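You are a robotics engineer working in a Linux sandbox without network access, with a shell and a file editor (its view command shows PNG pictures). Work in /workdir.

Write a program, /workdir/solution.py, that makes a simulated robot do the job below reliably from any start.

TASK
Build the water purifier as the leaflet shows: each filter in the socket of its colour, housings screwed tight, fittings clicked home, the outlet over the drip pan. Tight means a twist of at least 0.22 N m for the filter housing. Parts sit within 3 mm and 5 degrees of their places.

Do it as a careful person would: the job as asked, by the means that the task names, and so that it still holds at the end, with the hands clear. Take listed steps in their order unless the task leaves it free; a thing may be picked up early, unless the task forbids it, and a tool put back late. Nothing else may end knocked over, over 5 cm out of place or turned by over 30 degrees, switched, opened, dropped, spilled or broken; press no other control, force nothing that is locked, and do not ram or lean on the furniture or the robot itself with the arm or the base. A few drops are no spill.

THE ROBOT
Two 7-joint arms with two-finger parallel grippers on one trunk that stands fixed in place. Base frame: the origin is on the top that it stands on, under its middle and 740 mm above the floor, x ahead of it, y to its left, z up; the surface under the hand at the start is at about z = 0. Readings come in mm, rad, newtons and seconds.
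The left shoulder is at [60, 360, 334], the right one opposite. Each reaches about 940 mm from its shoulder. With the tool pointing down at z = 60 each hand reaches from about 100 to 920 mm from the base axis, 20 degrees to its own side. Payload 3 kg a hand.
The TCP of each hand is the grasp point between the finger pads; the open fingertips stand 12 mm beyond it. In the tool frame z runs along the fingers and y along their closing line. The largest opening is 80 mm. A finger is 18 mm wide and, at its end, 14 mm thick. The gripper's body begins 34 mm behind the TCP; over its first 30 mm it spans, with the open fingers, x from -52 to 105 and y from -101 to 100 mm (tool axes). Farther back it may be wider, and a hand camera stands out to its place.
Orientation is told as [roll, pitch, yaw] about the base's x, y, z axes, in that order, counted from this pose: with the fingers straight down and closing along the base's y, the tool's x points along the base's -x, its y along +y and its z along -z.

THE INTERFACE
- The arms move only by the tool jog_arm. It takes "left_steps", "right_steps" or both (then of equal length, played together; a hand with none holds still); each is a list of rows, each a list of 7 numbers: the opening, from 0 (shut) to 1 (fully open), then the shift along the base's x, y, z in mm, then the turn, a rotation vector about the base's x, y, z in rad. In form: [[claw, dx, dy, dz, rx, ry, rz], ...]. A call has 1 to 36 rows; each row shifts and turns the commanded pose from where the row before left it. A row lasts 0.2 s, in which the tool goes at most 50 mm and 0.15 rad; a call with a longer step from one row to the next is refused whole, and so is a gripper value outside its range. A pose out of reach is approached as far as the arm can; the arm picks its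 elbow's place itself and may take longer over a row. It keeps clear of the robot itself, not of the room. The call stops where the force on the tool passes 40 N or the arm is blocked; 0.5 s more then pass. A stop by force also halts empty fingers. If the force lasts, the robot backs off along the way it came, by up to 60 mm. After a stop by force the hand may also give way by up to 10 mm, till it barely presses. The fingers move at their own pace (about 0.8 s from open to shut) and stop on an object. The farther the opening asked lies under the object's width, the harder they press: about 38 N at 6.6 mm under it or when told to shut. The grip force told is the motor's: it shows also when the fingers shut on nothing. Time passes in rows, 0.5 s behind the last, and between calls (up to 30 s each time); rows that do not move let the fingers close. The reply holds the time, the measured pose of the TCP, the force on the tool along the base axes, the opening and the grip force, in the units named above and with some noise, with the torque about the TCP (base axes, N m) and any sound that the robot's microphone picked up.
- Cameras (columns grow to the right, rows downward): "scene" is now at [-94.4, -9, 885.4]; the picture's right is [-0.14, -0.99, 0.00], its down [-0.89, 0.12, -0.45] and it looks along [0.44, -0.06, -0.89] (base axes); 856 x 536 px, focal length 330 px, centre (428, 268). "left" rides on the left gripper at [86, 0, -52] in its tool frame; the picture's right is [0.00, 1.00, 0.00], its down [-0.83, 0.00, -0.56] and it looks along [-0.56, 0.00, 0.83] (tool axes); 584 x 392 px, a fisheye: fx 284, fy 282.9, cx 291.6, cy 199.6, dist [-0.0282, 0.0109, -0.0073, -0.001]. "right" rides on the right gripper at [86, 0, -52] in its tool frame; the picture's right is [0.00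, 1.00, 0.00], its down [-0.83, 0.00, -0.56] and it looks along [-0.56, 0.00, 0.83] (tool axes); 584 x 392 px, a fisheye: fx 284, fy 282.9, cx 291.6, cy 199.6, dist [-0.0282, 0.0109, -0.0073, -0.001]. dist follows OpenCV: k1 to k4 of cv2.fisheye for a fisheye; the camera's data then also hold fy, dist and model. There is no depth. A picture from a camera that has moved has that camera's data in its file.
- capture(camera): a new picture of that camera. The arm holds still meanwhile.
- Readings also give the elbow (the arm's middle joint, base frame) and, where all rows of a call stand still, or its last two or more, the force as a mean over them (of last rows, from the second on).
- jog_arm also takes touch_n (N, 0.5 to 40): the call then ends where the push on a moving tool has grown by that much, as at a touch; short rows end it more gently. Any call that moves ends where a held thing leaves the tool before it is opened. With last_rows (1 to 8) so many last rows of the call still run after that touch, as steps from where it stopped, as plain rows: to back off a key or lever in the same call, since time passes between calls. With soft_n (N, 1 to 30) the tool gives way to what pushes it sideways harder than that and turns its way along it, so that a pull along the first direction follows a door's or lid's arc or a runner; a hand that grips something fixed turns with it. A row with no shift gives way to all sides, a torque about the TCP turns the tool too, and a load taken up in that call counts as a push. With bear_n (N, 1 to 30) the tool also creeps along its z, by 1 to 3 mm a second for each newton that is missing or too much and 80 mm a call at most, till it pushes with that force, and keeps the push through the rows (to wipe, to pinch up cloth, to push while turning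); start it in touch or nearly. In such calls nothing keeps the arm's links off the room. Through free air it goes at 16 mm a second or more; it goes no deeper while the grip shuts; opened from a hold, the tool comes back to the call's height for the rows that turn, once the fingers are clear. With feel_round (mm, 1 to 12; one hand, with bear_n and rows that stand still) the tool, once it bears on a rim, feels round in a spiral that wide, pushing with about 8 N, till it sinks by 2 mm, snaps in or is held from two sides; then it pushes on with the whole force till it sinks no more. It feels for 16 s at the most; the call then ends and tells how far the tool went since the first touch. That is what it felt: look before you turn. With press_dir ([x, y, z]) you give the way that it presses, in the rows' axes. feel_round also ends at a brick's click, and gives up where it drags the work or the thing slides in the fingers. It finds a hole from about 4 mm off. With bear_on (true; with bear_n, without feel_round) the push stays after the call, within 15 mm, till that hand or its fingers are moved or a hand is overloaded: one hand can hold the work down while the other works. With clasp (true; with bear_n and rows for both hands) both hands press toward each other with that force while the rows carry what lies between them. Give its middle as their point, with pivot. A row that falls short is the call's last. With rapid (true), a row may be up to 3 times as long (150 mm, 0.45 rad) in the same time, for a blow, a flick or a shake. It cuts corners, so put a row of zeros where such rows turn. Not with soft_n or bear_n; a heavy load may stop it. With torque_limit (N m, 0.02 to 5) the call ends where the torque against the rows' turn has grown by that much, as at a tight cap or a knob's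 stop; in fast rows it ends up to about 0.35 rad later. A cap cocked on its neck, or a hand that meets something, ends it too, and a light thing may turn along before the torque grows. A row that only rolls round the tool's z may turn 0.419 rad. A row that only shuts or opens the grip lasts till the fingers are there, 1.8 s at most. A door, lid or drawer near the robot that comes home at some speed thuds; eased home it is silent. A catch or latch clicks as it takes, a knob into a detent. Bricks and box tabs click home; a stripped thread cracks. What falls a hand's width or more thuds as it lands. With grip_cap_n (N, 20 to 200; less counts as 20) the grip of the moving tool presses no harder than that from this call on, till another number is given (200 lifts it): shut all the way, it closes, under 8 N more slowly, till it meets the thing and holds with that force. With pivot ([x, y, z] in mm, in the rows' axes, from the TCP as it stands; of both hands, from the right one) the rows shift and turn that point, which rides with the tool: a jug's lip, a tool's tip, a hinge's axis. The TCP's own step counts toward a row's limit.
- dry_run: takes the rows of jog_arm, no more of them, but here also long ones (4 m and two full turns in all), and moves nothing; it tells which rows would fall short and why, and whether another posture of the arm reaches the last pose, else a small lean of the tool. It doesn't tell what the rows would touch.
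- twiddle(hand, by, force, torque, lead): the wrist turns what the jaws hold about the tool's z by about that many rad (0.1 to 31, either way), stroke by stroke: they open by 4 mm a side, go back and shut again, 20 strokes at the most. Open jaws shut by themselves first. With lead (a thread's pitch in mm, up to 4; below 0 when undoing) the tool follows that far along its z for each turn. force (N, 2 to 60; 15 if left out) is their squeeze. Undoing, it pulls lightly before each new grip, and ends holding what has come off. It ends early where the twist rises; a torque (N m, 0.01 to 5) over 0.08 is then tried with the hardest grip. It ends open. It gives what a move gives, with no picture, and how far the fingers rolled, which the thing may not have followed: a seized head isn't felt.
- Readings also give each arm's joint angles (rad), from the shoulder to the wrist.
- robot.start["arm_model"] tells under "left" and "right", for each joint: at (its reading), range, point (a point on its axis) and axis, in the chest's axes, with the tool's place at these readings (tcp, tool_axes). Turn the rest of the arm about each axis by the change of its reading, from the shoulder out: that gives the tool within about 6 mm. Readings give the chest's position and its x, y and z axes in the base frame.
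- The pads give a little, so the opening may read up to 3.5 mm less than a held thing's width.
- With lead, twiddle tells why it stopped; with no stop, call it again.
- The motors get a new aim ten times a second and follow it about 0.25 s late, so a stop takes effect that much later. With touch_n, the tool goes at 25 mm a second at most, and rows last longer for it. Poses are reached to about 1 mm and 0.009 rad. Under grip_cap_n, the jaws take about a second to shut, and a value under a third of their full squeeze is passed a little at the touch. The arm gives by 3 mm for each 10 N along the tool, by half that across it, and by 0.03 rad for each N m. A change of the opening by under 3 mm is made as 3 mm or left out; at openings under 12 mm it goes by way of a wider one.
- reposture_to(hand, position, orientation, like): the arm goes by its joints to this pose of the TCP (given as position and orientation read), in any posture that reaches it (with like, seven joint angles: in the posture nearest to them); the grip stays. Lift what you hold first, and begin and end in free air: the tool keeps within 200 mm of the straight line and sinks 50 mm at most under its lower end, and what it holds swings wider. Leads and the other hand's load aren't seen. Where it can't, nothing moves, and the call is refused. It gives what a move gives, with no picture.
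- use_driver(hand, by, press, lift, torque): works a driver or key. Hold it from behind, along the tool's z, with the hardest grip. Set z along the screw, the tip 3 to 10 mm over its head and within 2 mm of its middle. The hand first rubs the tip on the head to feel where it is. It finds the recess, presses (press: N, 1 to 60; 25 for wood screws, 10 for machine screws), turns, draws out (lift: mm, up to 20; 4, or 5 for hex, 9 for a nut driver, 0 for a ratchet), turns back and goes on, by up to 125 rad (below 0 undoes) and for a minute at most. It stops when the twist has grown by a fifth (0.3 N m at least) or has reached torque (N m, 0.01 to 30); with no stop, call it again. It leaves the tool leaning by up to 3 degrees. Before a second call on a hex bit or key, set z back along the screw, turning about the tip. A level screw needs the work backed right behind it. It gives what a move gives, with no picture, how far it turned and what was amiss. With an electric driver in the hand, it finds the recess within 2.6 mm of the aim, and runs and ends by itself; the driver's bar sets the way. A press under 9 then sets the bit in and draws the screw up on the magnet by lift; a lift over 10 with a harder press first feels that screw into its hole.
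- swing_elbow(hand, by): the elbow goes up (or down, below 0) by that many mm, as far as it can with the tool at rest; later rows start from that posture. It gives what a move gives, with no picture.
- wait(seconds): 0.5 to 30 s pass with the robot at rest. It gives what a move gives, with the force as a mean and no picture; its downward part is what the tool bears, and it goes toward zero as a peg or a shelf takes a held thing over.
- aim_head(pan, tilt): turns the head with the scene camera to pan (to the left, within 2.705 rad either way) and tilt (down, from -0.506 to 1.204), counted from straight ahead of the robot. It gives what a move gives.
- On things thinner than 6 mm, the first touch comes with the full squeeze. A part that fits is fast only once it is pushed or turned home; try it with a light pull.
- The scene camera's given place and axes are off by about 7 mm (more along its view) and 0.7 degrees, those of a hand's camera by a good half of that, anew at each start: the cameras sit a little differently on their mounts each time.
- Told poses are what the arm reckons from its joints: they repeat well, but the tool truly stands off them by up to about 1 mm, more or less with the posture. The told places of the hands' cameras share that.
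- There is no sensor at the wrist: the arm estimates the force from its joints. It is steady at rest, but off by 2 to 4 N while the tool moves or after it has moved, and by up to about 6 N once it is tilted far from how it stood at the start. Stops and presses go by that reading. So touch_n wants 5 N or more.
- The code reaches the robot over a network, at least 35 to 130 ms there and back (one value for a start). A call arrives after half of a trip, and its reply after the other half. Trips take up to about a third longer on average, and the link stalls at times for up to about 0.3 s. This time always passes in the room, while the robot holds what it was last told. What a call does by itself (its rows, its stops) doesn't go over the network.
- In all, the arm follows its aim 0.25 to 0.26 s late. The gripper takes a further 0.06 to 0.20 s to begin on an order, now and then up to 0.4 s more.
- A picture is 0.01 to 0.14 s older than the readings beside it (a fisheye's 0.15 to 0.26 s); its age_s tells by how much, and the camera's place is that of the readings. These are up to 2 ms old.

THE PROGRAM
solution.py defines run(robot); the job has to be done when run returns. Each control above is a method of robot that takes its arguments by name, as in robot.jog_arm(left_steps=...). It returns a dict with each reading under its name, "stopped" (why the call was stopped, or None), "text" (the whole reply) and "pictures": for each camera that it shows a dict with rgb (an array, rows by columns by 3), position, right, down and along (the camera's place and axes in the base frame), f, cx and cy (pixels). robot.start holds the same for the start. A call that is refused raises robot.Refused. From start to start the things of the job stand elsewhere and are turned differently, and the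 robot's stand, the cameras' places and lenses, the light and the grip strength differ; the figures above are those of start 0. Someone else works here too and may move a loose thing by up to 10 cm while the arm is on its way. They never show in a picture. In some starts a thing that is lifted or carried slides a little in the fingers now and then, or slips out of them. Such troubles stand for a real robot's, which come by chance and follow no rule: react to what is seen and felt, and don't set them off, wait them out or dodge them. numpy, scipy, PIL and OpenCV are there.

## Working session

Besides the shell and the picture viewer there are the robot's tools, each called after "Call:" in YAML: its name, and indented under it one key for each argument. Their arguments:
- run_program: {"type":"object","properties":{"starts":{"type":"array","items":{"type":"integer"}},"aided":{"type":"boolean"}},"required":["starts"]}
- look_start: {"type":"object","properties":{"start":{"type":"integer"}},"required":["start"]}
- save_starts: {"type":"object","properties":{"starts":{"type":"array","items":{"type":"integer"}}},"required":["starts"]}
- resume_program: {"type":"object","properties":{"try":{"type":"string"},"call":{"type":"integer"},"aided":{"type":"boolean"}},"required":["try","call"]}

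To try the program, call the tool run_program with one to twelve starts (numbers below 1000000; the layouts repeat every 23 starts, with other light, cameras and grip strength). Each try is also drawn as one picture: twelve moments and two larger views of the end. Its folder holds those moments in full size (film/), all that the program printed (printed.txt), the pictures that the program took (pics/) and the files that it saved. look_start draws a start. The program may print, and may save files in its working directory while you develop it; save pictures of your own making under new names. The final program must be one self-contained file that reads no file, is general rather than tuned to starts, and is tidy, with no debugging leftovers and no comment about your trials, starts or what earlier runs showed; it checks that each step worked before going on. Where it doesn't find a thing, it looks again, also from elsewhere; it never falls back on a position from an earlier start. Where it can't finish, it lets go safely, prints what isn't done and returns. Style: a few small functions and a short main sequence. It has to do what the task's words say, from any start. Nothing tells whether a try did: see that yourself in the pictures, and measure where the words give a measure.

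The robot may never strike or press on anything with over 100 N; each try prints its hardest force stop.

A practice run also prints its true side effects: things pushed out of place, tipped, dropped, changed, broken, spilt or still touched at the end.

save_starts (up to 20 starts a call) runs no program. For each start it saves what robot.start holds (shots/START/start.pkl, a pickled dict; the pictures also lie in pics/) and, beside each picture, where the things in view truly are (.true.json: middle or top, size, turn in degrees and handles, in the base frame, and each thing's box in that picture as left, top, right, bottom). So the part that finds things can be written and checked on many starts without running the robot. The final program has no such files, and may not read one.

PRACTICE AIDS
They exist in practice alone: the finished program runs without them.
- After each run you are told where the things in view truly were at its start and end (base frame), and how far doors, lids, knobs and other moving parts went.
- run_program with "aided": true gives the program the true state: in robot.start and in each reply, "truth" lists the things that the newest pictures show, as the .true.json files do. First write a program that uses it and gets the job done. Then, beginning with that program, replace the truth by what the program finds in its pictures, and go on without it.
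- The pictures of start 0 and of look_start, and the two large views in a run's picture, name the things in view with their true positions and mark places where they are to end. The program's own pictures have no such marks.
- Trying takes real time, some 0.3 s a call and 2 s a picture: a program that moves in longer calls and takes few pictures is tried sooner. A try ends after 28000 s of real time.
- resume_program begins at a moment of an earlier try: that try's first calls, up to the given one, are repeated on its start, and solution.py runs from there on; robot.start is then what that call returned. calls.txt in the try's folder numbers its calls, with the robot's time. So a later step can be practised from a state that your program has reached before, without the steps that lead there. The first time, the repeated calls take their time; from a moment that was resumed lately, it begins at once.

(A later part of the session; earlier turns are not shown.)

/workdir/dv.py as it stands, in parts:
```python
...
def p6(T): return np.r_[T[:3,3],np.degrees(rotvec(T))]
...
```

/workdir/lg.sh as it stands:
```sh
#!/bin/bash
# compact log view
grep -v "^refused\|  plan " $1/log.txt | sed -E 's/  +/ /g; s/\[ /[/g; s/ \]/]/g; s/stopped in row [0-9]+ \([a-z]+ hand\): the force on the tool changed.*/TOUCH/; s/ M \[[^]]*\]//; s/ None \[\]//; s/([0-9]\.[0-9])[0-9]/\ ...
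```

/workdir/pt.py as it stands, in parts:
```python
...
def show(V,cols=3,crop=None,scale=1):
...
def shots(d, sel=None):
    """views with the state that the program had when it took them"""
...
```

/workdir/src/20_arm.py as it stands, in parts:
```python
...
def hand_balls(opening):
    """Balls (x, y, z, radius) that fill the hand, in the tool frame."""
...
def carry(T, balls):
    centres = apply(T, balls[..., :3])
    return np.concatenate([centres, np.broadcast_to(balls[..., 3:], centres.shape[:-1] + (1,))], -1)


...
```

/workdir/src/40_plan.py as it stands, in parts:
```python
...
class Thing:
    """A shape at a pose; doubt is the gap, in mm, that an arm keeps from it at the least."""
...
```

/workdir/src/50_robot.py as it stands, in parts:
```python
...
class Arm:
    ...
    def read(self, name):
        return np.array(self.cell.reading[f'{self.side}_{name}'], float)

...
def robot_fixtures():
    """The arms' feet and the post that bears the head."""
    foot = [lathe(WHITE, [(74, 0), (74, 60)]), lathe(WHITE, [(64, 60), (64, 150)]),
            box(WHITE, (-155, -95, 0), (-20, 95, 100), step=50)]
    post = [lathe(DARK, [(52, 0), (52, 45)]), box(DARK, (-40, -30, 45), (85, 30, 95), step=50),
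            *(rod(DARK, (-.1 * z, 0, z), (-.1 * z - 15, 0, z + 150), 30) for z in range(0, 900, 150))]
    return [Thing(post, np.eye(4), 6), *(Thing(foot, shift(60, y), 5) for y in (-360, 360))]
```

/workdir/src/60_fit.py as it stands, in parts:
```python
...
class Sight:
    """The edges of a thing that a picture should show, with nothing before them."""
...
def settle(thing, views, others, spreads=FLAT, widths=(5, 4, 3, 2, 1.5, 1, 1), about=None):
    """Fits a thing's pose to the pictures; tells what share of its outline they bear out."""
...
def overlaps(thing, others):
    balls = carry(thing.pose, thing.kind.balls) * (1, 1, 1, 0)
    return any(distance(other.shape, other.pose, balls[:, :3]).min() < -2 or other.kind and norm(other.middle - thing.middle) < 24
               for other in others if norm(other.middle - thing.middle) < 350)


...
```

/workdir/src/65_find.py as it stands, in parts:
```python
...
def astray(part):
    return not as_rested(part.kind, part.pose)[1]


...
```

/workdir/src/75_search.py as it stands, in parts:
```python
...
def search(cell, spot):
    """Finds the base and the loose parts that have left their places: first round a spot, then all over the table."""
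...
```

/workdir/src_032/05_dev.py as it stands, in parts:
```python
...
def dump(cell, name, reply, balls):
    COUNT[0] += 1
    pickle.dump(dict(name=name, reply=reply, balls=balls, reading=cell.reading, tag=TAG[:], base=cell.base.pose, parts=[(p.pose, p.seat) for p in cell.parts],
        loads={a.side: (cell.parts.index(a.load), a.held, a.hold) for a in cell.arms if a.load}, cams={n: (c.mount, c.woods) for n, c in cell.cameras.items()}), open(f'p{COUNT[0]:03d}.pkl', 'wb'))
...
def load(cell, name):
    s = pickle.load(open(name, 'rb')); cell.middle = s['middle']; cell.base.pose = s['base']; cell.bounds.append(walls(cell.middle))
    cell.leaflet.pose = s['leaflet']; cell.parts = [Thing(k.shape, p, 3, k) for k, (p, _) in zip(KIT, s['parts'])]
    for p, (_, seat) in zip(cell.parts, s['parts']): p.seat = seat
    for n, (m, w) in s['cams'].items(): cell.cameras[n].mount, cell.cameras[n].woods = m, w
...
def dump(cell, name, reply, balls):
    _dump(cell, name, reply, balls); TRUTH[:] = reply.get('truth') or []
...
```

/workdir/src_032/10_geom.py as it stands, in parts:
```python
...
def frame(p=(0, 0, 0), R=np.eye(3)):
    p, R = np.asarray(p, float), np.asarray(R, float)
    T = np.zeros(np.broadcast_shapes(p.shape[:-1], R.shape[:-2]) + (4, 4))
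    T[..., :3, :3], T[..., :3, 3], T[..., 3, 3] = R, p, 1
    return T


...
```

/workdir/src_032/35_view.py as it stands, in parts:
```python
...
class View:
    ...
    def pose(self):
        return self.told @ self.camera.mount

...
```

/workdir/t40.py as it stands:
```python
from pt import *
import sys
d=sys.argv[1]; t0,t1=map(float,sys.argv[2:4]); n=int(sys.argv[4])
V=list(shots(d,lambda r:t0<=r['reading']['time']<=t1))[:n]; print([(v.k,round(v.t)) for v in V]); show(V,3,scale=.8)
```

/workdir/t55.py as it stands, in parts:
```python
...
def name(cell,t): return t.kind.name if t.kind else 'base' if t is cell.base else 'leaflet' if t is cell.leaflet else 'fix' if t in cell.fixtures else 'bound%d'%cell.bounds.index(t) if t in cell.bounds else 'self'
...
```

View /workdir/v/a1.png

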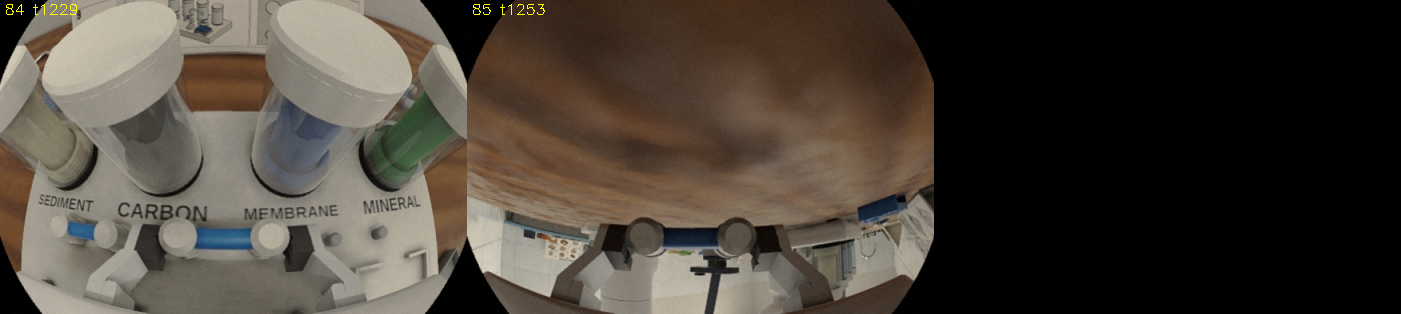

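View /workdir/v/a.png

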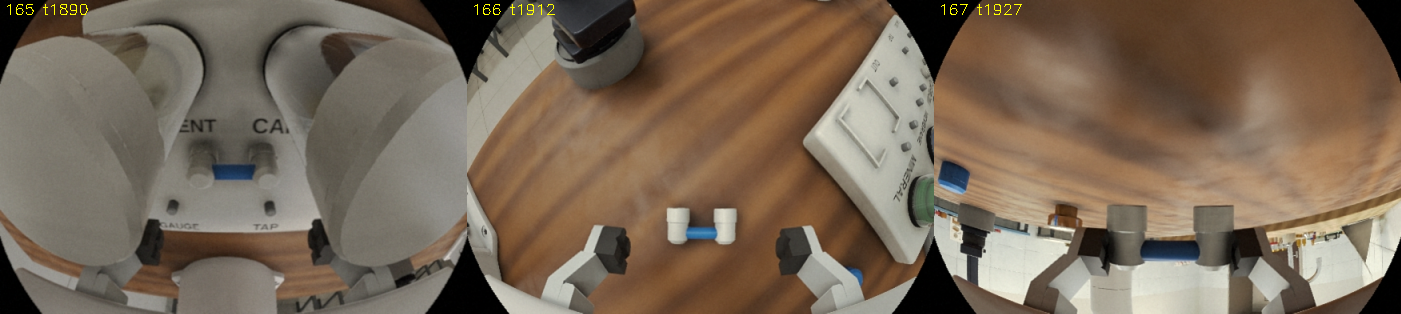

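```bash
cd /workdir; python - <<'E'
from pt import *
for v in shots('runs/034_start45',lambda r:1925<=r['reading']['time']<=1975):
    r=v.r['reading']; print(v.k,round(v.t),v.name,p6(v.tool).round(0),r['left_force'],r['left_moment'],np.round(r['left_joint angles'],2), v.load.pose[:3,3].round(), carry(v.tool,hand_balls(55))@(0,0,1,-1)@np.eye(len(hand_balls(55)))[:,0]*0+(carry(v.tool,hand_balls(55))@(0,0,1,-1)).min())
for k in range(JUMPER.usual):
    G=JUMPER.grasps[k]; print(k,round(np.degrees(np.arccos(-G[2,2]))),round((carry(G,hand_balls(72))@(0,0,1,-1)).min(),1),end=' | ')
E
python t40.py runs/034_start45 1930 1975 3
```

```text
167 1927 left [ 523. -109.   49.  150.   63.  -43.] [0.7, 2.2, 2.7] [0.1, -0.21, 0.09] [ 0.21  0.89  0.54  1.7   0.2   0.75 -1.91] [ 520. -111.   25.] 34.442229340368264
168 1937 left [ 328. -151.   43.   -0. -133.   -0.] [2.0, 2.4, 2.7] [-0.15, -0.24, 0.25] [0.71 0.84 0.22 1.64 0.47 1.26 0.63] [ 306. -151.   35.] 28.471301639242412
169 1944 left [ 328. -151.   43.   -0. -133.   -0.] [2.2, 2.5, 2.1] [-0.15, -0.13, 0.32] [0.7  0.84 0.24 1.65 0.46 1.25 0.63] [ 305. -151.   35.] 28.57633822053172
170 1951 left [ 328. -151.   42.    0. -133.   -0.] [1.6, 2.0, 2.5] [-0.2, -0.11, 0.25] [0.7  0.85 0.25 1.65 0.46 1.25 0.63] [ 306. -151.   35.] 28.373733737556137
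171 1958 left [ 328. -151.   43.    0. -133.   -0.] [1.1, 3.5, 2.4] [-0.14, -0.22, 0.36] [0.69 0.85 0.26 1.65 0.45 1.25 0.64] [ 306. -151.   35.] 28.773733737556135
172 1964 left [ 328. -151.   43.   -0. -133.   -0.] [1.3, 1.1, 1.4] [-0.06, -0.11, 0.12] [0.7  0.84 0.24 1.65 0.46 1.25 0.63] [ 305. -151.   35.] 28.67373373755614
173 1972 left [ 328. -151.   42.   -0. -133.   -0.] [1.4, 2.5, 1.6] [-0.04, -0.17, 0.35] [0.69 0.84 0.25 1.65 0.45 1.25 0.64] [ 305. -151.   35.] 28.47633822053172
0 0 7.0 | 1 12 5.8 | 2 12 5.8 | 3 24 5.0 | 4 40 -3.6 | 5 45 -13.0 | 6 55 -31.2 | 7 70 -56.2 | 8 90 -83.5 | 9 112 -99.3 | 10 55 6.3 | 11 60 0.4 | 12 75 -16.2 | 13 90 -32.5 | 14 112 -70.2 | 15 130 -102.9 | 16 92 -91.7 | 17 92 -91.6 | 18 92 -91.6 | 19 91 -91.0 | 20 92 -91.7 | 21 92 -91.6 | 22 92 -91.6 | 23 91 -91.0 | 24 92 -91.7 | 25 92 -91.6 | 26 92 -91.6 | 27 91 -91.0 | 28 92 -91.7 | 29 92 -91.6 | 30 92 -91.6 | 31 91 -91.0 | 32 92 -86.3 | 33 92 -86.3 | [(168, 1937), (169, 1944), (170, 1951)]
```

View /workdir/v/a.png

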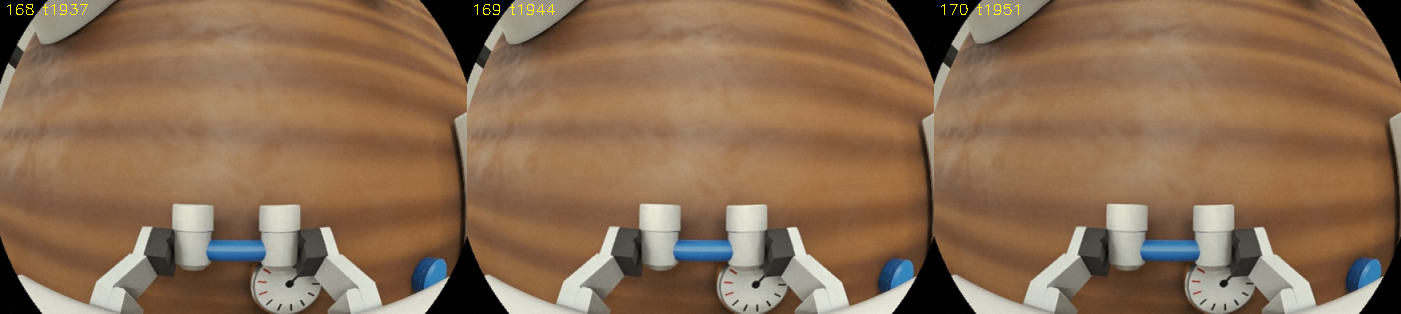

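```bash
cd /workdir; cat > t67.py <<'E'
from pt import *
import sys
rng=np.random.default_rng(0); rows=[]
for d in sys.argv[2:]:
    n=len(glob.glob(d+'/p[0-9]*.pkl'))
    for v in shots(d,set(rng.choice(np.arange(20,n),min(45,n-20),replace=False).tolist())):
        if v.name=='scene': continue
        things=[p for p in v.parts if p.pose is not None]+[v.base]+robot_fixtures()
        for p in v.parts:
            if p.pose is None or p.seat is not None or p is v.load or astray(p): continue
            dist=norm(v.pose[:3,3]-p.middle)
            if dist>600: continue
            T=[t for t in v.truth or [] if p.kind.name.split()[-1] in t['name']]
            if T and min(norm(p.middle-t['centre']) for t in T)>5: continue
            others=[t for t in things if t is not p]
            for moved in (0,1):
                g=Thing(p.shape,frame(rot(2,rng.uniform(0,6.3))[:,0]*rng.uniform(30,100)*moved)@p.pose,0,p.kind)
                if moved and overlaps(g,others): continue
                c=Sight(v,g,others).clear
                if c<.6: continue
                m=g.middle; s=settle(g,[v],others,(3,3,.15,.001,.001,.05),widths=(3,2,1.5,1,1))
                rows.append((p.kind.name.split()[-1],moved,dist,(v.pose[2,3]-m[2])/dist,c,g.seen,s,norm(g.middle-m),d,v.k))
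pickle.dump(rows,open(sys.argv[1],'wb'))
E
(python t67.py tmp/l1.pkl runs/034_start{29,34,43} &) ; time python t67.py tmp/l2.pkl runs/034_start{45,47,49}; sleep 15; python - <<'E'
import pickle,numpy as np
np.set_printoptions(precision=2,suppress=True,linewidth=200)
R=pickle.load(open('/workdir/tmp/l1.pkl','rb'))+pickle.load(open('/workdir/tmp/l2.pkl','rb'))
for k in sorted({r[0] for r in R}):
    for lo,hi in ((0,280),(280,420),(420,600)):
        a=[r[6] for r in R if r[0]==k and lo<r[2]<=hi and not r[1]]; b=[r[6] for r in R if r[0]==k and lo<r[2]<=hi and r[1]]
        if a and b: print('%-8s'%k,hi,len(a),np.sort(a)[:5],np.median(a).round(2),'| moved',np.percentile(b,[50,80,95]))
E
```

```text
filter   280 23 [0.64 0.68 0.71 0.74 0.76] 0.79 | moved [0.05 0.08 0.09]
filter   420 55 [0.55 0.66 0.67 0.68 0.69] 0.82 | moved [0.06 0.13 0.18]
filter   600 78 [0.67 0.72 0.73 0.76 0.76] 0.84 | moved [0.08 0.13 0.32]
gasket   280 14 [0.65 0.69 0.78 0.81 0.83] 0.85 | moved [0.06 0.1  0.12]
gasket   420 6 [0.86 0.9  0.9  0.91 0.92] 0.91 | moved [0.05 0.06 0.07]
gasket   600 31 [0.61 0.62 0.66 0.77 0.78] 0.86 | moved [0.1  0.15 0.18]
gauge    280 14 [0.18 0.42 0.52 0.67 0.73] 0.76 | moved [0.05 0.09 0.11]
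gauge    420 21 [0.55 0.57 0.66 0.68 0.68] 0.71 | moved [0.07 0.1  0.22]
gauge    600 49 [0.36 0.44 0.48 0.59 0.6 ] 0.72 | moved [0.04 0.08 0.1 ]
grid     280 8 [0.78 0.84 0.87 0.89 0.9 ] 0.89 | moved [0.08 0.12 0.15]
grid     420 22 [0.66 0.73 0.74 0.74 0.76] 0.83 | moved [0.13 0.15 0.2 ]
grid     600 34 [0.7  0.74 0.77 0.77 0.78] 0.87 | moved [0.1  0.2  0.26]
housing  280 10 [0.59 0.64 0.69 0.74 0.78] 0.79 | moved [0.07 0.12 0.18]
housing  420 33 [0.63 0.66 0.68 0.69 0.69] 0.81 | moved [0.1  0.16 0.19]
housing  600 61 [0.58 0.61 0.61 0.65 0.67] 0.83 | moved [0.16 0.29 0.38]
jumper   280 27 [0.78 0.78 0.81 0.85 0.88] 0.92 | moved [0.03 0.05 0.11]
jumper   420 54 [0.13 0.33 0.58 0.6  0.66] 0.89 | moved [0.05 0.09 0.14]
jumper   600 100 [0.56 0.58 0.62 0.63 0.64] 0.86 | moved [0.06 0.11 0.27]
knob     280 14 [0.82 0.83 0.83 0.85 0.85] 0.86 | moved [0.05 0.07 0.08]
knob     420 24 [0.8  0.8  0.83 0.83 0.83] 0.86 | moved [0.05 0.05 0.1 ]
knob     600 34 [0.66 0.71 0.73 0.73 0.79] 0.82 | moved [0.06 0.07 0.11]
outlet   280 6 [0.8  0.81 0.85 0.89 0.9 ] 0.87 | moved [0.04 0.08 0.12]
outlet   420 6 [0.89 0.89 0.9  0.92 0.92] 0.91 | moved [0.09 0.1  0.11]
outlet   600 15 [0.83 0.86 0.87 0.87 0.88] 0.91 | moved [0.09 0.13 0.27]
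pan      280 9 [0.68 0.81 0.82 0.84 0.86] 0.86 | moved [0.08 0.18 0.18]
pan      420 39 [0.55 0.56 0.73 0.75 0.76] 0.86 | moved [0.09 0.17 0.28]
pan      600 40 [0.74 0.74 0.74 0.75 0.75] 0.87 | moved [0.15 0.22 0.32]
real	1m19.351s
user	1m12.093s
sys	0m0.532s
```

```bash
cd /workdir; for s in 29 34 43 45 47 49; do echo == $s; ./lg.sh runs/034_start$s 120 | awk '/^STEP sediment/{exit} /take gasket/{t=$0} /held/{h=$0} /close/{c=$0} /^ slip/{s=$0} /hangs/{printf "%s |%s |%s |%s |%s\n", substr(t,14,28), substr(h,6,48), substr(s,7,22), si, $0; t="";h="";s=""} /sits/{si=substr($0,1,28)} /truth gasket/{print "      " $0}' ; done
```

```text
== 29
right t76 grasp 0 w 4.8 lean | 0.8 0.0 0.8 [-0.8 0.7 -0.4] [-0.7 -0.9 1.1] fit |t127 [-0.0 -0.0 -1.1 - | sits 0.8 [-0.0 0.1 -0.3 0.8 | hangs 0.4
       truth gasket [0.5 0.5 3.9] yaw -69.0 tilt 0 [40.0, 48.0]
left t131 grasp 8 w 4.8 lean | 0.6 0.5 0.7 [0. 0. 0.] [-0. -0. -0.] fit err [0 |t161 [-0.4 -0.3 -1.3 0 | sits 0.8 [0.0 0.2 -0.6 0.0  | hangs 0.5
       truth gasket [-0.4 0.1 3.9] yaw -157.0 tilt 0 [40.0, 48.0]
left t165 grasp 0 w 4.8 lean | 0.7 0.0 0.7 [-0.1 0.6 0.1] [-0.5 -1.0 0.9] fit  |t188 [-0.0 0.4 0.3 -0. | sits 0.5 [2.5 4.9 1.5 0.1 0 | hangs 0.4
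       truth gasket [0.6 -0.2 15.9] yaw 141.0 tilt 9 [46.0, 67.0]
== 34
left t88 grasp 8 w 4.8 lean  | 0.8 0.0 0.8 [-1.0 -0.6 0.9] [0.5 -1.8 -0.9] fit |t146 [-0.2 -0.1 -0.9 0 | sits 0.8 [0.2 -0.2 -0.5 -0. | hangs 0.4
       truth gasket [0.2 -0.2 4.0] yaw -12.0 tilt 0 [40.0, 48.0]
left t150 grasp 8 w 4.8 lean | 0.7 0.6 0.7 [0. 0. 0.] [0. 0. -0.] fit err [0.3 |t180 [-0.5 0.3 -0.7 0. | sits 0.8 [0.8 -0.4 -0.3 -0. | hangs 0.6
       truth gasket [0.2 -0.3 4.] yaw -98.0 tilt 0 [40.0, 48.0]
left t183 grasp 8 w 4.8 lean | 0.8 0.0 0.8 [0.3 -0.6 4.2] [1.4 -1.9 -2.4] SLID |t208 [-0.4 -0.0 -0.3 - | sits 0.5 [0.2 1.8 0.4 -0.1  | hangs 0.9
 | | | sits 0.4 [-1.1 -1.0 2.6 -0. | hangs 0.8
 | | | sits 0.1 [-0.2 -0.3 -0.0 -0 | hangs 0.7
 | | | sits 0.5 [-4.9 0.5 0.6 0.2  | hangs 0.8
 | | | sits 0.7 [-0.2 0.9 -0.4 0.5 | hangs 0.4
       truth gasket [-0.1 0.4 4.1] yaw 138.0 tilt 0 [40.0, 48.0]
right t481 grasp 8 w 4.8 lea | 0.8 0.0 0.8 [-0.1 -0.5 0.9] [0.7 -0.9 -1.2] fit |t515 [-0.4 -0.0 -0.4 - | sits 0.7 [-0.8 0.0 -0.8 0.5 | hangs 0.4
       truth gasket [-0.0 -1.5 4.1] yaw -56.0 tilt 0 [40.0, 48.0]
== 43
left t87 grasp 8 w 4.8 lean  | 0.7 0.0 0.7 [0.0 -0.3 1.3] [0.8 -2.0 -1.3] fit  |t147 [-0.4 0. -0.9 -0. | sits 0.8 [0.6 -0.1 -0.4 0.0 | hangs 0.4
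       truth gasket [0.4 -0.7 4.0] yaw 90.0 tilt 0 [40.0, 48.0]
left t151 grasp 8 w 4.8 lean | 0.7 0.6 0.7 [0. 0. 0.] [-0. 0. -0.] fit err [0. |t184 [-0.0 0.2 -1.1 0. | sits 0.9 [0.1 0.5 -0.3 0.1  | hangs 0.5
       truth gasket [0.4 -0.6 3.9] yaw -12.0 tilt 0 [40.0, 48.0]
right t188 grasp 0 w 4.8 lea | 0.5 0.5 0.6 [0. 0. 0.] [-0. -0. 0.] fit err [-0 |t219 [-0.1 -0.0 -1.6 - | sits 0.8 [0.5 0.0 -0.7 0.6  | hangs 0.4
       truth gasket [0.4 -0.5 3.9] yaw 8.0 tilt 0 [40.0, 48.0]
left t334 grasp 8 w 4.8 lean | 0.8 0.0 0.8 [-0.1 -0.4 1.4] [0.8 -1.2 -1.3] fit |t361 [-0.0 -0.1 -1.1 0 | sits 0.7 [0.2 0.2 -0.3 0.0  | hangs 0.4
       truth gasket [0.2 -0.3 4.1] yaw 130.0 tilt 0 [40.0, 48.0]
== 45
right t83 grasp 0 w 4.8 lean | 0.7 0.0 0.7 [-1.2 0.4 0.3] [-0.6 -1.8 1.1] fit  |t136 [0.0 0.2 -1.2 0.0 | sits 0.8 [-0.3 0.1 -0.5 1.4 | hangs 0.4
       truth gasket [-0.4 -0.2 4.0] yaw 138.0 tilt 0 [40.0, 48.0]
left t140 grasp 8 w 4.8 lean | 0.7 0.6 0.7 [0. 0. 0.] [-0. 0. -0.] fit err [-0 |t174 [0.4 0.6 -0.4 -0. | sits 0.5 [2.5 0.1 0.3 0.1 0 | hangs 0.8
 | | | sits 0.6 [-0.0 -0.6 4.9 -0. | hangs 0.9
 | | | sits 0.9 [-0.4 -0.3 -0.4 0. | hangs 0.6
       truth gasket [-0.6 0.4 4.0] yaw 124.0 tilt 0 [40.0, 48.0]
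left t213 grasp 0 w 4.8 lean | 0.6 0.6 0.7 [0. 0. 0.] [-0. 0. -0.] fit err [-0 |t260 [0.1 -0.4 -0.3 0. | sits 0.8 [-1.2 0.9 -0.3 0.4 | hangs 0.4
       truth gasket [-1.5 -0.2 3.9] yaw -18.0 tilt 0 [40.0, 48.0]
left t339 grasp 0 w 4.8 lean | 0.8 0.0 0.8 [-0.7 0.4 2.3] [-0.7 -1.1 1.2] fit  |t363 [0.4 -0.3 0.7 0.1 | sits 0.2 [-0.7 0.1 0.1 0. - | hangs 0.7
 | | | sits 0.4 [-0.8 4.4 1.2 -0.0 | hangs 0.8
 | | | sits 0.2 [1.5 1.6 0.5 -0.2  | hangs 0.8
 | | | sits 0.3 [0.8 0.8 0.6 -0.2  | hangs 0.8
 | | | sits 0.6 [-0.8 0.4 -0.5 0.1 | hangs 0.4
       truth gasket [-0.6 0.2 3.8] yaw 126.0 tilt 0 [40.0, 48.0]
== 47
left t333 grasp 8 w 4.8 lean | 0.8 0.0 0.8 [-0.4 -0.2 1.8] [0.7 -1.4 -1.1] fit |t383 [1.2 0.3 0.2 -0.1 | sits 0.2 [-0.4 0.5 0.1 -0.0 | hangs 0.7
 | | | sits 0.5 [-1.7 3.0 1.3 -0.5 | hangs 0.8
 | | | sits 0.7 [0.0 -0.9 -0.5 -0. | hangs 0.5
       truth gasket [0.9 -0.8 3.9] yaw 91.0 tilt 0 [40.0, 48.0]
left t423 grasp 0 w 4.8 lean | 0.7 0.6 0.7 [0. 0. 0.] [-0. 0. -0.] fit err [-0 |t458 [-0.3 -0.2 -0.9 0 | sits 0.9 [-0.5 -0.3 0.0 -0. | hangs 0.5
       truth gasket [-0.0 -0.0 3.9] yaw 18.0 tilt 0 [40.0, 48.0]
== 49
right t81 grasp 0 w 4.8 lean | 0.7 0.0 0.7 [-0.4 0.4 -1.0] [-0.4 -0.9 0.7] fit |t133 [0.4 0.4 0.6 0.0  | sits 0.2 [-0.5 0.2 0.0 0.0  | hangs 0.8
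 | | | sits 0.4 [-1.9 2.7 1.4 -0.1 | hangs 0.8
 | | | sits 0.4 [1.5 0.1 0.3 -0.0  | hangs 0.9
 | | | sits 0.4 [-1.7 3.1 1.3 -0.0 | hangs 0.9
 | | | sits 0.7 [1.1 -0.0 0.0 -0.0 | hangs 0.4
       truth gasket [1.5 -0.1 4.1] yaw 144.0 tilt 0 [40.0, 48.0]
right t481 grasp 0 w 4.8 lea | 0.5 0.5 0.7 [0. 0. 0.] [0. 0. 0.] fit err [-0.5 |t516 [-0.1 -0.0 0.2 0. | sits 0.6 [-5.7 2.3 1.7 -0.2 | hangs 0.8
 | | | sits 0.5 [-2.4 -2.2 2.0 -0. | hangs 0.9
 | | | sits 0.9 [0.6 0.5 0.3 -0.1  | hangs 0.6
       truth gasket [0.6 -0.1 4.2] yaw 95.0 tilt 0 [40.0, 48.0]
left t562 grasp 8 w 4.8 lean | 0.8 0.0 0.8 [0.6 -0.4 1.3] [0.9 -1.3 -1.5] fit  |t586 [0.2 -0.0 -0.8 -0 | sits 0.8 [0.0 0.5 -0.2 0.0  | hangs 0.4
       truth gasket [-0.3 -0.1 4.2] yaw -13.0 tilt 0 [40.0, 48.0]
right t589 grasp 0 w 4.8 lea | 0.8 0.0 0.8 [-0.5 0.6 0.5] [-0.4 -1.1 0.8] fit  |t630 [-0.1 -0.5 0.2 0. | sits 0.7 [-0.2 -0.3 -0.5 -0 | hangs 0.4
       truth gasket [0.6 -0.0 4.2] yaw 20.0 tilt 0 [40.0, 48.0]
```

```bash
cd /workdir; ./lg.sh runs/034_start34 150 | awk '/t2257/{f=1} /t2748/{f=0} f' | grep -v "guesses\|left?\|refind\|^ true" | head -60; python t40.py runs/034_start34 2290 2330 4
```

```text
 * jog_arm t2257 stopped in row 2 (left hand): the held thing left the tool; the commanded pose is now the measured one []
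!! the jumper slipped out of the fingers t2257
 place jumper [354. 63. 49.] [0.4 0.7] t2286
 found jumper [354. 64. 50.] tilt 87 [0.4 0.6] astray 
STEP jumper 3 t2325
 shelve jumper pick inf all inf
!! no way to move the jumper t2325
 drag jumper [354. 64. 50.] [-32. -32. 0.] lean 30 t2349
 touch t2352 F [1.2 3.3 0.2] gap 0.0 TOUCH
 dragged t2358 F [2.9 4.2 -1.] gap 0.0
 found jumper [352. 59. 49.] tilt 89 [0.4 0.6] astray 
STEP jumper 3 t2381
 shelve jumper pick inf all inf
!! no way to move the jumper t2381
 drag jumper [352. 59. 49.] [-43. 12. 0.] lean 30 t2402
 touch t2406 F [0.9 3.6 -0.7] gap 0.0 TOUCH
 dragged t2412 F [3.1 3.8 -1.8] gap 0.0
 found jumper [352. 58. 49.] tilt 90 [0.4 0.6] astray 
STEP jumper 3 t2434
 shelve jumper pick inf all inf
!! no way to move the jumper t2434
 drag jumper [352. 58. 49.] [-39. -22. 0.] lean 30 t2454
 touch t2457 F [0.4 -1.2 3.4] gap 0.0 TOUCH
 dragged t2463 F [0.9 -0.9 0.8] gap 0.0
!! the jumper is not where it was drawn to t2488
 place jumper [350. 58. 49.] [0.4 0.7] t2518
 place jumper [76. 277. 21.] [0.1 0.4] t2558
 found jumper [349. 59. 50.] tilt 88 [0.4 0.6] astray 
STEP jumper 3 t2626
 shelve jumper pick 1.4 all 4.6
 take jumper right t2626 grasp 53 w 58 lean 47 hover 45 open 64
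 sight jumper [0.8] [-0.0 -0.9 -0.0] 
 missed by [0.0 0.3 -27.6 0. 0. 0.]
!! the right hand did not get to its place t2656
STEP jumper 3 t2675
 shelve jumper pick 1.5 all 4.7
 take jumper left t2675 grasp 53 w 58 lean 47 hover 45 open 64
 sight jumper [0.8] [-0.4 1.2 0.0] 
 missed by [0.6 -0.2 -38.6 0. 0. -0.]
!! the left hand did not get to its place t2694
STEP jumper 3 t2718
 shelve jumper pick 4.4 all 7.6
 take jumper right t2718 grasp 53 w 58 lean 47 hover 45 open 64
 sight jumper [0.8] [0.3 -0.2 -0.0] 
 missed by [0.5 -0.2 -44.8 0. -0. 0.0]
!! the right hand did not get to its place t2730
[(182, 2306), (183, 2314), (184, 2323), (185, 2325)]
```

View /workdir/v/a.png

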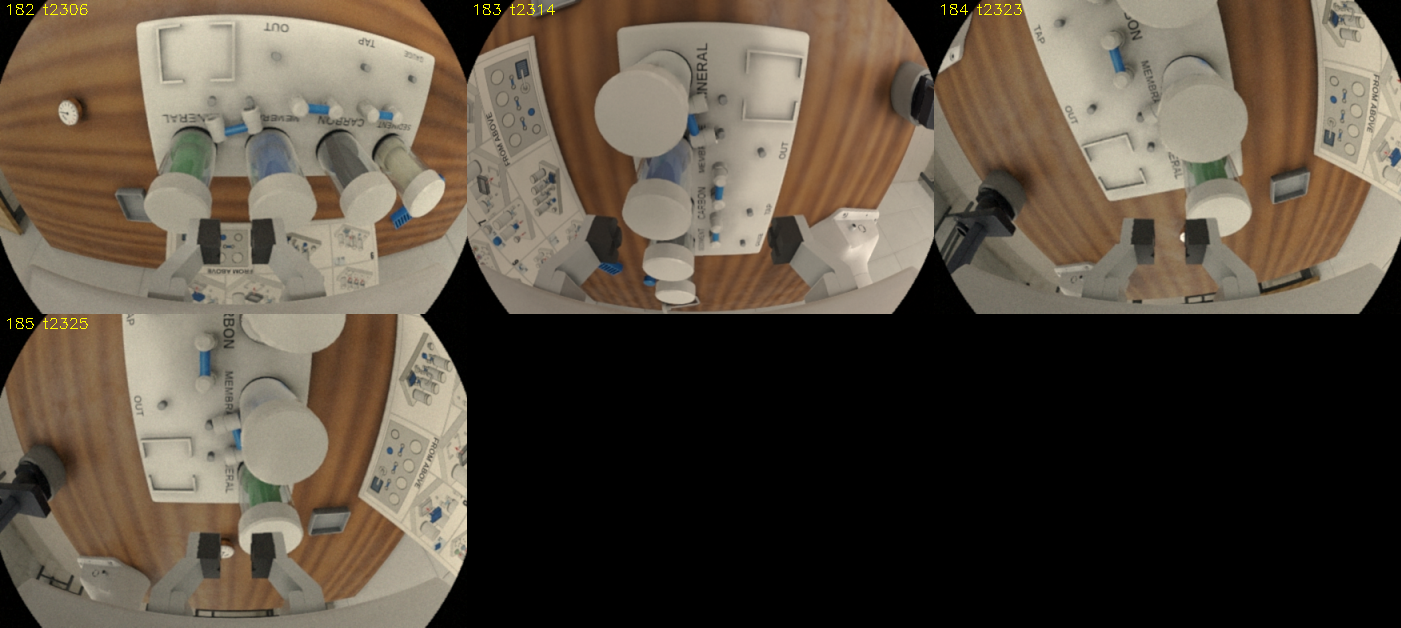

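```bash
cd /workdir; for s in 27 29 32 34 43 45; do echo -n "029 $s: "; ./lg.sh runs/029_start$s 120 | awk '/^STEP sediment/{exit} /^ slip/{s=$5; n=1} /sits/{si=$2} /hangs/{if(n)printf "(z%s s%s h%s) ", s, si, $2; n=0} /truth gasket/{printf "tilt%s; ", $9}'; echo; done; grep -n "FIRM\|squeeze" src_029/8*.py | cut -c1-150; ./lg.sh runs/034_start34 130 | awk '/STEP jumper 1 t1[5-9]/{f=1} /t2325/{f=0} f' | grep -v "guesses\|left?\|refind\|^ true\|place\|posture\|whole" | awk '/^ touch/{n++; if(n>2)next} /^ bear/{if(n>2)next} /^ take/{n=0} {print}' | tail -62
```

```text
029 27: (z-1.0 s0.8 h0.5) tilt0; (z-0.5 s0.9 h0.5) tilt0; (z-0.8 s0.8 h0.4) tilt0; (z-0.6 s0.8 h0.4) tilt0; 
029 29: (z-1.0 s0.8 h0.4) tilt0; (z-1.3 s0.9 h0.5) tilt0; (z-0.5 s0.8 h0.4) tilt0; (z-1.4 s0.7 h0.4) tilt0; 
029 32: (z-0.1 s0.2 h0.8) tilt9; (z-0.5 s0.9 h0.5) tilt0; (z-0.7 s0.8 h0.4) tilt0; (z-0.9 s0.7 h0.4) tilt0; 
029 34: (z0.5 s0.8 h0.4) tilt0; (z-0.8 s0.8 h0.6) tilt0; (z-0.6 s0.2 h0.7) tilt0; 
029 43: (z-0.0 s0.8 h0.4) tilt0; (z-0.9 s0.8 h0.5) tilt0; (z-0.8 s0.8 h0.4) tilt0; (z-1.3 s0.7 h0.4) tilt0; 
029 45: (z-1.2 s0.8 h0.3) tilt0; (z-1.3 s0.8 h0.6) tilt0; (z-1.2 s0.7 h0.4) tilt0; 
src_029/85_handle.py:56:    arm.grip(0, grip_cap_n=kind.squeeze)
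 held 0.4 0.4 0.5 [0. 0. 0.] [-0. 0. 0.] fit pick 
 close 0.5 [-0.5 -0.0 -0.]
 touch t1836 [-0.3 -0.3 8.6 -0.1 0.1 -0.1] F [0.9 2.1 -0.2] gap 57.8 TOUCH
 bear t1837 [0.4 0.2 1.3 0.1 -0.1 0.0] F [-0.7 1.9 7.4] gap 57.8
 push t1840 [0.3 0.3 1.4 0.1 -0. -0.0] F [-1.2 2.2 2.7] gap 57.8 TOUCH
 * jog_arm t1844 TOUCH
 push t1844 [0.1 0.7 0.2 0.1 -0. -0.1] F [-1.2 3. 1.4] gap 57.8 TOUCH
 base 0.7 [0.8 -0.1 -0.0] true [-0.9 -0.] 0.0
 sits 0.4 [-0.1 -0.4 0.4 -0.1 0.2 0.0]
STEP jumper 2 t1848
 take jumper right t1848 grasp 10 w 57 lean 55 hover 90 open 72
 sight jumper [0.8] [0.3 -0.2 0.0] 
 gap 56.1 18.3 [0.4 -0.2 -0.4 -0.2 0. 0.1]
 lifted 55.8 35.2
!! the jumper slipped out of the fingers t1876
 found jumper [307. 8. 52.] tilt 74 [0.3 0.5] astray 
STEP jumper 2 t2061
 shelve jumper pick 0.5 all 0.5
 take jumper right t2061 grasp 12 w 57 lean 1 hover 90 open 72
 sight jumper [0.5] [-0.1 -0.5 -0.] 
 gap 55.8 17.8 [0.3 0.1 -0.0 0.0 0.0 -0.1]
 lifted 55.4 35.3
 held 0.8 0.0 0.8 [-1.6 0.6 1.4] [-1.1 -10.1 0.0] SLID fit pick 
 down t2100 [-0.1 -0.6 0.6 0.0 0.0 -0.2] F [0.8 2.1 1.6] gap 55.4 TOUCH
 sight jumper [0.9 0.4] [-0.8 0.0 0.0] 
 take jumper right t2104 grasp 11 w 57 lean 32 hover 90 open 72
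 sight jumper [0.9 0.4] [-0.6 0.0 0.] 
 gap 57.8 18.2 [0.4 0.0 -0.1 0.1 -0.1 -0.0]
 lifted 57.5 36.1
 held 0.4 0.2 0.5 [3.0 1.2 0.] [-0. 0. 9.0] SLID fit pick 
 close 0.6 [-0.4 -0.9 0.0]
 touch t2140 [-0.6 -0.0 10.9 -0.1 -0.0 -0.1] F [1.1 4.8 -0.1] gap 55.4 TOUCH
 bear t2142 [-0.7 0.1 10.4 -0.3 0.4 -0.3] F [0.8 -0.6 8.7] gap 55.4
 touch t2145 [0.1 -0.4 12.9 -0.0 0.1 -0.0] F [1.9 4.9 -0.8] gap 55.4 TOUCH
 bear t2146 [0.0 -0.0 12.6 -0.2 0.4 -0.0] F [0.6 2. 9.8] gap 55.4
 push t2162 [-0.8 -0.2 2.5 -0.7 0.6 0.0] F [-0.3 4.6 3.1] gap 55.4 TOUCH
 push t2165 [-0.8 -0.1 2.3 -0.5 0.5 0.0] F [0. 5.1 3.6] gap 55.4 TOUCH
 * jog_arm t2168 TOUCH
 push t2168 [-0.9 0.3 0.3 0.6 1.0 0.6] F [0.8 10.1 -6.2] gap 55.4 TOUCH
 base 0.7 [0.5 -0.5 0.0] true [-0.9 0.] 0.0
 sits 0.7 [0.3 -0.3 0.5 -0.0 0.1 -1.2]
STEP jumper 3 t2172
 take jumper left t2172 grasp 32 w 10 lean 0 hover 45 open 19
 sight jumper [0.8 0.4] [-1.6 1.0 0.0] 
 gap 8.8 20.0 [0.8 0.1 0.3 -0.1 0.2 0.2]
 lifted 8.8 19.8
 held 0.7 0.0 0.7 [-0.2 0.3 -0.7] [1.3 0.2 0.9] fit pick 
 down t2216 [0.1 -0.0 -0.1 0.0 0.1 0.] F [-0.7 -1.4 0.6] gap 8.8 TOUCH
 sight jumper [0.8 0.4] [1.0 0.0 0.0] 
 take jumper left t2220 grasp 6 w 57 lean 37 hover 90 open 72
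 sight jumper [0.9 0.4] [-0.4 1.4 0.0] 
 gap 57.8 17.9 [0.2 -0.4 0.4 -0.0 -0.2 -0.0]
 lifted 57.5 35.7
 held 0.4 0.5 0.6 [0. 0. 0.] [-0. -0. 0.] fit pick 
 close 0.1 [1.2 2.6 0.0]
 touch t2247 [-0.2 0.6 9.3 0.2 0.3 0.0] F [1.1 -1.2 -0.7] gap 55.1 TOUCH
 bear t2249 [-0.4 0.5 7.6 -0. -0.0 0.1] F [-1.7 1.7 9.] gap 55.1
 touch t2252 [-0.6 -0.6 7.7 -0.0 -0.0 0.2] F [0.7 -1.1 1.4] gap 54.7 TOUCH
 bear t2253 [-0.5 -0.6 7.7 0.0 -0.0 -0.3] F [-1.3 2.7 8.7] gap 54.7
 * jog_arm t2257 stopped in row 2 (left hand): the held thing left the tool; the commanded pose is now the measured one []
!! the jumper slipped out of the fingers t2257
 found jumper [354. 64. 50.] tilt 87 [0.4 0.6] astray 
```

```bash
cd /workdir; cat > t68.py <<'E'
import re,glob,sys
kind=sys.argv[1]
for d in sorted(sum((glob.glob(f'runs/{r}_*') for r in sys.argv[2:]),[])):
    try: L=open(d+'/log.txt').read().split('\n')
    except: continue
    out=[]; cur=None
    for l in L+['STEP']:
        if l.startswith(('  take','STEP','!!')) and cur:
            if cur['taps'] or l.startswith('!!') : out.append('g%s gap%s%s taps%d p%d%s'%(cur['g'],cur['gap'],'>'+cur['gap2'] if cur['gap2'] and abs(float(cur['gap2'])-float(cur['gap']))>.9 else '',cur['taps'],cur['push'],' FAIL:'+l[3:].split(kind)[-1][:14] if l.startswith('!!') else ''))
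            cur=None
        if l.startswith('  take') and kind in l: cur=dict(g=re.search(r'grasp (\d+)',l)[1],taps=0,push=0,gap='0',gap2='')
        elif cur:
            if l.startswith('    gap'): cur['gap']=l.split()[1]
            if l.startswith('    touch'): cur['taps']+=1; cur['gap2']=re.search(r'gap (\S+)',l)[1]
            if l.startswith('    push'): cur['push']+=1
    if out: print(d[5:],' | '.join(out))
E
python t68.py jumper 025 029 033 034
```

```text
025_start34 g0 gap58.1>57.1 taps3 p0 FAIL:the right hand | g0 gap58.1 taps1 p1 | g14 gap56.1 taps0 p0 FAIL: slipped out o | g11 gap56.1 taps2 p0 FAIL:the right hand | g0 gap58.1 taps1 p1 | g0 gap58.1 taps0 p0 FAIL: slipped out o
025_start39 g11 gap56.6 taps8 p0 FAIL: does not go i | g0 gap58.0 taps1 p1 | g17 gap0.0 taps0 p0 FAIL: t1183 | g0 gap58.0 taps1 p1 | g5 gap56.3 taps1 p3
025_start5 g0 gap58.1 taps1 p1 | g1 gap0 taps0 p0 FAIL: is not where  | g0 gap58.1 taps1 p1 | g5 gap58.0 taps2 p1
029_start27 g0 gap58.1 taps1 p2 | g1 gap58.1 taps3 p2 | g5 gap56.2 taps1 p1
029_start29 g11 gap57.8>55.8 taps1 p1 | g11 gap57.8 taps0 p0 FAIL: slipped out o | g11 gap0 taps0 p0 FAIL: is not where  | g11 gap58.1 taps0 p0 FAIL: slipped out o | g11 gap57.8 taps0 p0 FAIL: slipped out o | g1 gap58.1 taps2 p1 FAIL: slipped out o
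029_start32 g6 gap58.0 taps0 p0 FAIL:the base has b | g6 gap58.0 taps0 p0 FAIL:the base has b | g6 gap58.0 taps0 p0 FAIL:the base has b | g6 gap58.0 taps0 p0 FAIL:the base has b | g6 gap58.0 taps0 p0 FAIL:the base has b | g6 gap58.0 taps1 p1 | g11 gap58.0 taps1 p4 FAIL: does not clic | g1 gap58.1 taps1 p2 | g1 gap58.1 taps1 p1
029_start43 g11 gap58.0>56.5 taps8 p0 FAIL: slipped out o | g6 gap56.5 taps0 p0 FAIL:the base has b | g6 gap56.5 taps0 p0 FAIL:the base has b | g6 gap58.0 taps0 p0 FAIL:the base has b | g6 gap56.5 taps0 p0 FAIL:the base has b | g6 gap58.0 taps0 p0 FAIL:the base has b | g6 gap56.9 taps0 p0 FAIL:the base has b | g6 gap56.2 taps0 p0 FAIL:the base has b | g6 gap56.9 taps0 p0 FAIL:the base has b
033_start27 g1 gap58.1 taps1 p3 | g1 gap58.1 taps1 p2 | g5 gap56.2 taps1 p1
034_start34 g4 gap56.1 taps0 p0 FAIL: slipped out o | g0 gap58.1 taps0 p0 FAIL: slipped out o | g1 gap58.1>57.1 taps15 p0 FAIL: does not go i | g2 gap58.1 taps1 p2 | g10 gap56.1 taps0 p0 FAIL: slipped out o | g11 gap57.8>55.1 taps5 p3 | g6 gap57.8>54.1 taps3 p0 FAIL: slipped out o | g53 gap0 taps0 p0 FAIL:the right hand | g53 gap0 taps0 p0 FAIL:the left hand  | g53 gap0 taps0 p0 FAIL:the right hand | g53 gap0 taps0 p0 FAIL:the left hand  | g53 gap0 taps0 p0 FAIL:the right hand | g53 gap0 taps0 p0 FAIL:the left hand 
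034_start43 g11 gap57.6 taps0 p0 FAIL: slipped out o | g1 gap58.0 taps1 p2 | g11 gap58.0 taps1 p4 FAIL: does not clic | g11 gap57.6 taps0 p0 FAIL: slipped out o | g11 gap58.0>56.2 taps1 p2 | g6 gap56.9 taps1 p2
034_start45 g5 gap58.0 taps0 p0 FAIL: has been move | g5 gap55.9 taps0 p0 FAIL:the gauge has  | g5 gap55.9 taps0 p0 FAIL:the gauge has  | g5 gap55.9 taps0 p0 FAIL:the gauge has  | g0 gap58.2 taps1 p2 | g5 gap55.9 taps0 p0 FAIL:the gauge has 
034_start49 g11 gap57.6>55.4 taps1 p1 | g5 gap56.0 taps1 p1 | g3 gap58.0 taps2 p2
```

```bash
cd /workdir; ./lg.sh runs/034_start34 130 | awk '/found jumper \[692/{f=1} /t1768/{f=0} f' | grep -v "guesses\|left?\|refind\|^ true\|place\|posture\|^ bear" | cut -c1-110; python - <<'E'
from pt import *
V=list(shots('runs/034_start34',lambda r:1680<=r['reading']['time']<=1790))[:3]; print([(v.k,round(v.t)) for v in V]); show(V,3,crop=(140,140,440,392),scale=1.5)
E
```

```text
 found jumper [692. -318. 15.] tilt 0 [0.7 0.9] 
STEP jumper 1 t1601
 take jumper left t1601 grasp 14 w 57 lean 20 hover 90 open 72
 sight jumper [0.9 0.5] [0.3 0.4 0.0] 
 gap 56.1 17.6 [0.0 -0.4 0.0 0.0 0. -0.0]
 lifted 55.8 35.2
 held 0.8 0.0 0.8 [0.4 -1.0 0.0] [1.3 -2.0 -0.0] fit pick 
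 down t1638 [-0.5 0.0 0.4 0.1 0.2 -0.0] F [-0.7 -0.7 1.2] gap 55.8 TOUCH
 sight jumper [0.8 0.5] [0.7 1.0 0.0] 
 take jumper right t1642 grasp 5 w 57 lean 47 hover 90 open 72
 sight jumper [0.9 0.4] [1.2 -0.4 0.0] 
 gap 56.1 17.8 [0. 0.1 -0. 0.0 -0.1 -0.2]
 lifted 55.8 35.8
 held 0.6 0.5 0.6 [0. 0. 0.] [-0. 0. 0.] fit pick 
 down t1676 [-0.0 -1.3 4.3 0.2 0.2 0.0] F [1.3 0.7 3.4] gap 55.8 TOUCH
 sight jumper [0.8] [3.7 -3.8 0.0] 
 take jumper right t1680 grasp 1 w 57 lean 12 hover 90 open 72
 sight jumper [0.8] [-0.1 -0.0 0.0] 
 gap 58.1 17.5 [-0.3 0.0 0.1 -0.2 0.0 -0.1]
 lifted 57.8 35.8
 held 0.5 0.4 0.5 [0. 0. 0.] [0. 0. 0.] fit pick 
 whole 0.5 n14 z115 [-0.2 0.5] true [-0.9 -0.] 0.0
 close 0.5 [-0.0 0.5 0.3]
 touch t1706 [-0.6 0.3 11.7 -0.1 0.1 0.1] F [1.2 2. 1.2] gap 57.5 TOUCH
 touch t1711 [0.0 0.0 11.5 0.1 0.0 -0.2] F [0.7 3.3 0.8] gap 57.5 TOUCH
 touch t1715 [0.2 0.1 12.1 0.0 -0.3 -0.1] F [0.5 2.5 0.7] gap 57.5 TOUCH
 touch t1719 [0.3 -0.0 11.6 -0.1 0.0 -0.1] F [1.2 2.3 1.3] gap 57.5 TOUCH
 touch t1724 [-0.2 -0.1 10.8 -0.1 -0.2 -0.0] F [0.8 3.6 1.6] gap 57.5 TOUCH
 touch t1728 [-0.1 0.5 11.2 0.1 0.0 0.1] F [1.3 2. 1.4] gap 57.5 TOUCH
 touch t1732 [0.4 0.7 11.3 -0.2 -0.1 0.1] F [0.7 2.8 0.] gap 57.5 TOUCH
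 touch t1737 [0.9 0.0 10.9 0.3 -0.1 -0.2] F [1.8 1.8 1.1] gap 57.5 TOUCH
 touch t1741 [-0.1 -0.4 12.2 -0.1 -0.1 -0.0] F [0.8 3. -0.1] gap 57.5 TOUCH
 touch t1745 [-0.0 0.0 11.7 -0.1 -0.1 -0.0] F [1.1 2. 0.8] gap 57.1 TOUCH
 touch t1750 [0.1 -0. 10.7 -0.0 0.1 0.4] F [-0.5 2.4 -0.2] gap 57.1 TOUCH
 touch t1754 [0.2 0.2 10.0 -0.0 0.1 0.0] F [0.7 2.2 -0.3] gap 57.1 TOUCH
 touch t1758 [0.1 0.8 11.0 0.2 -0.1 0.0] F [0.7 2.3 0.3] gap 57.1 TOUCH
 touch t1762 [-0.2 -0.5 11.3 -0.1 0.1 0.0] F [0. 3.6 0.1] gap 57.1 TOUCH
 touch t1767 [-0.1 0.1 11.0 -0.1 0.1 0.0] F [1.6 4.2 1.5] gap 57.1 TOUCH
[(127, 1683), (128, 1704), (129, 1780)]
```

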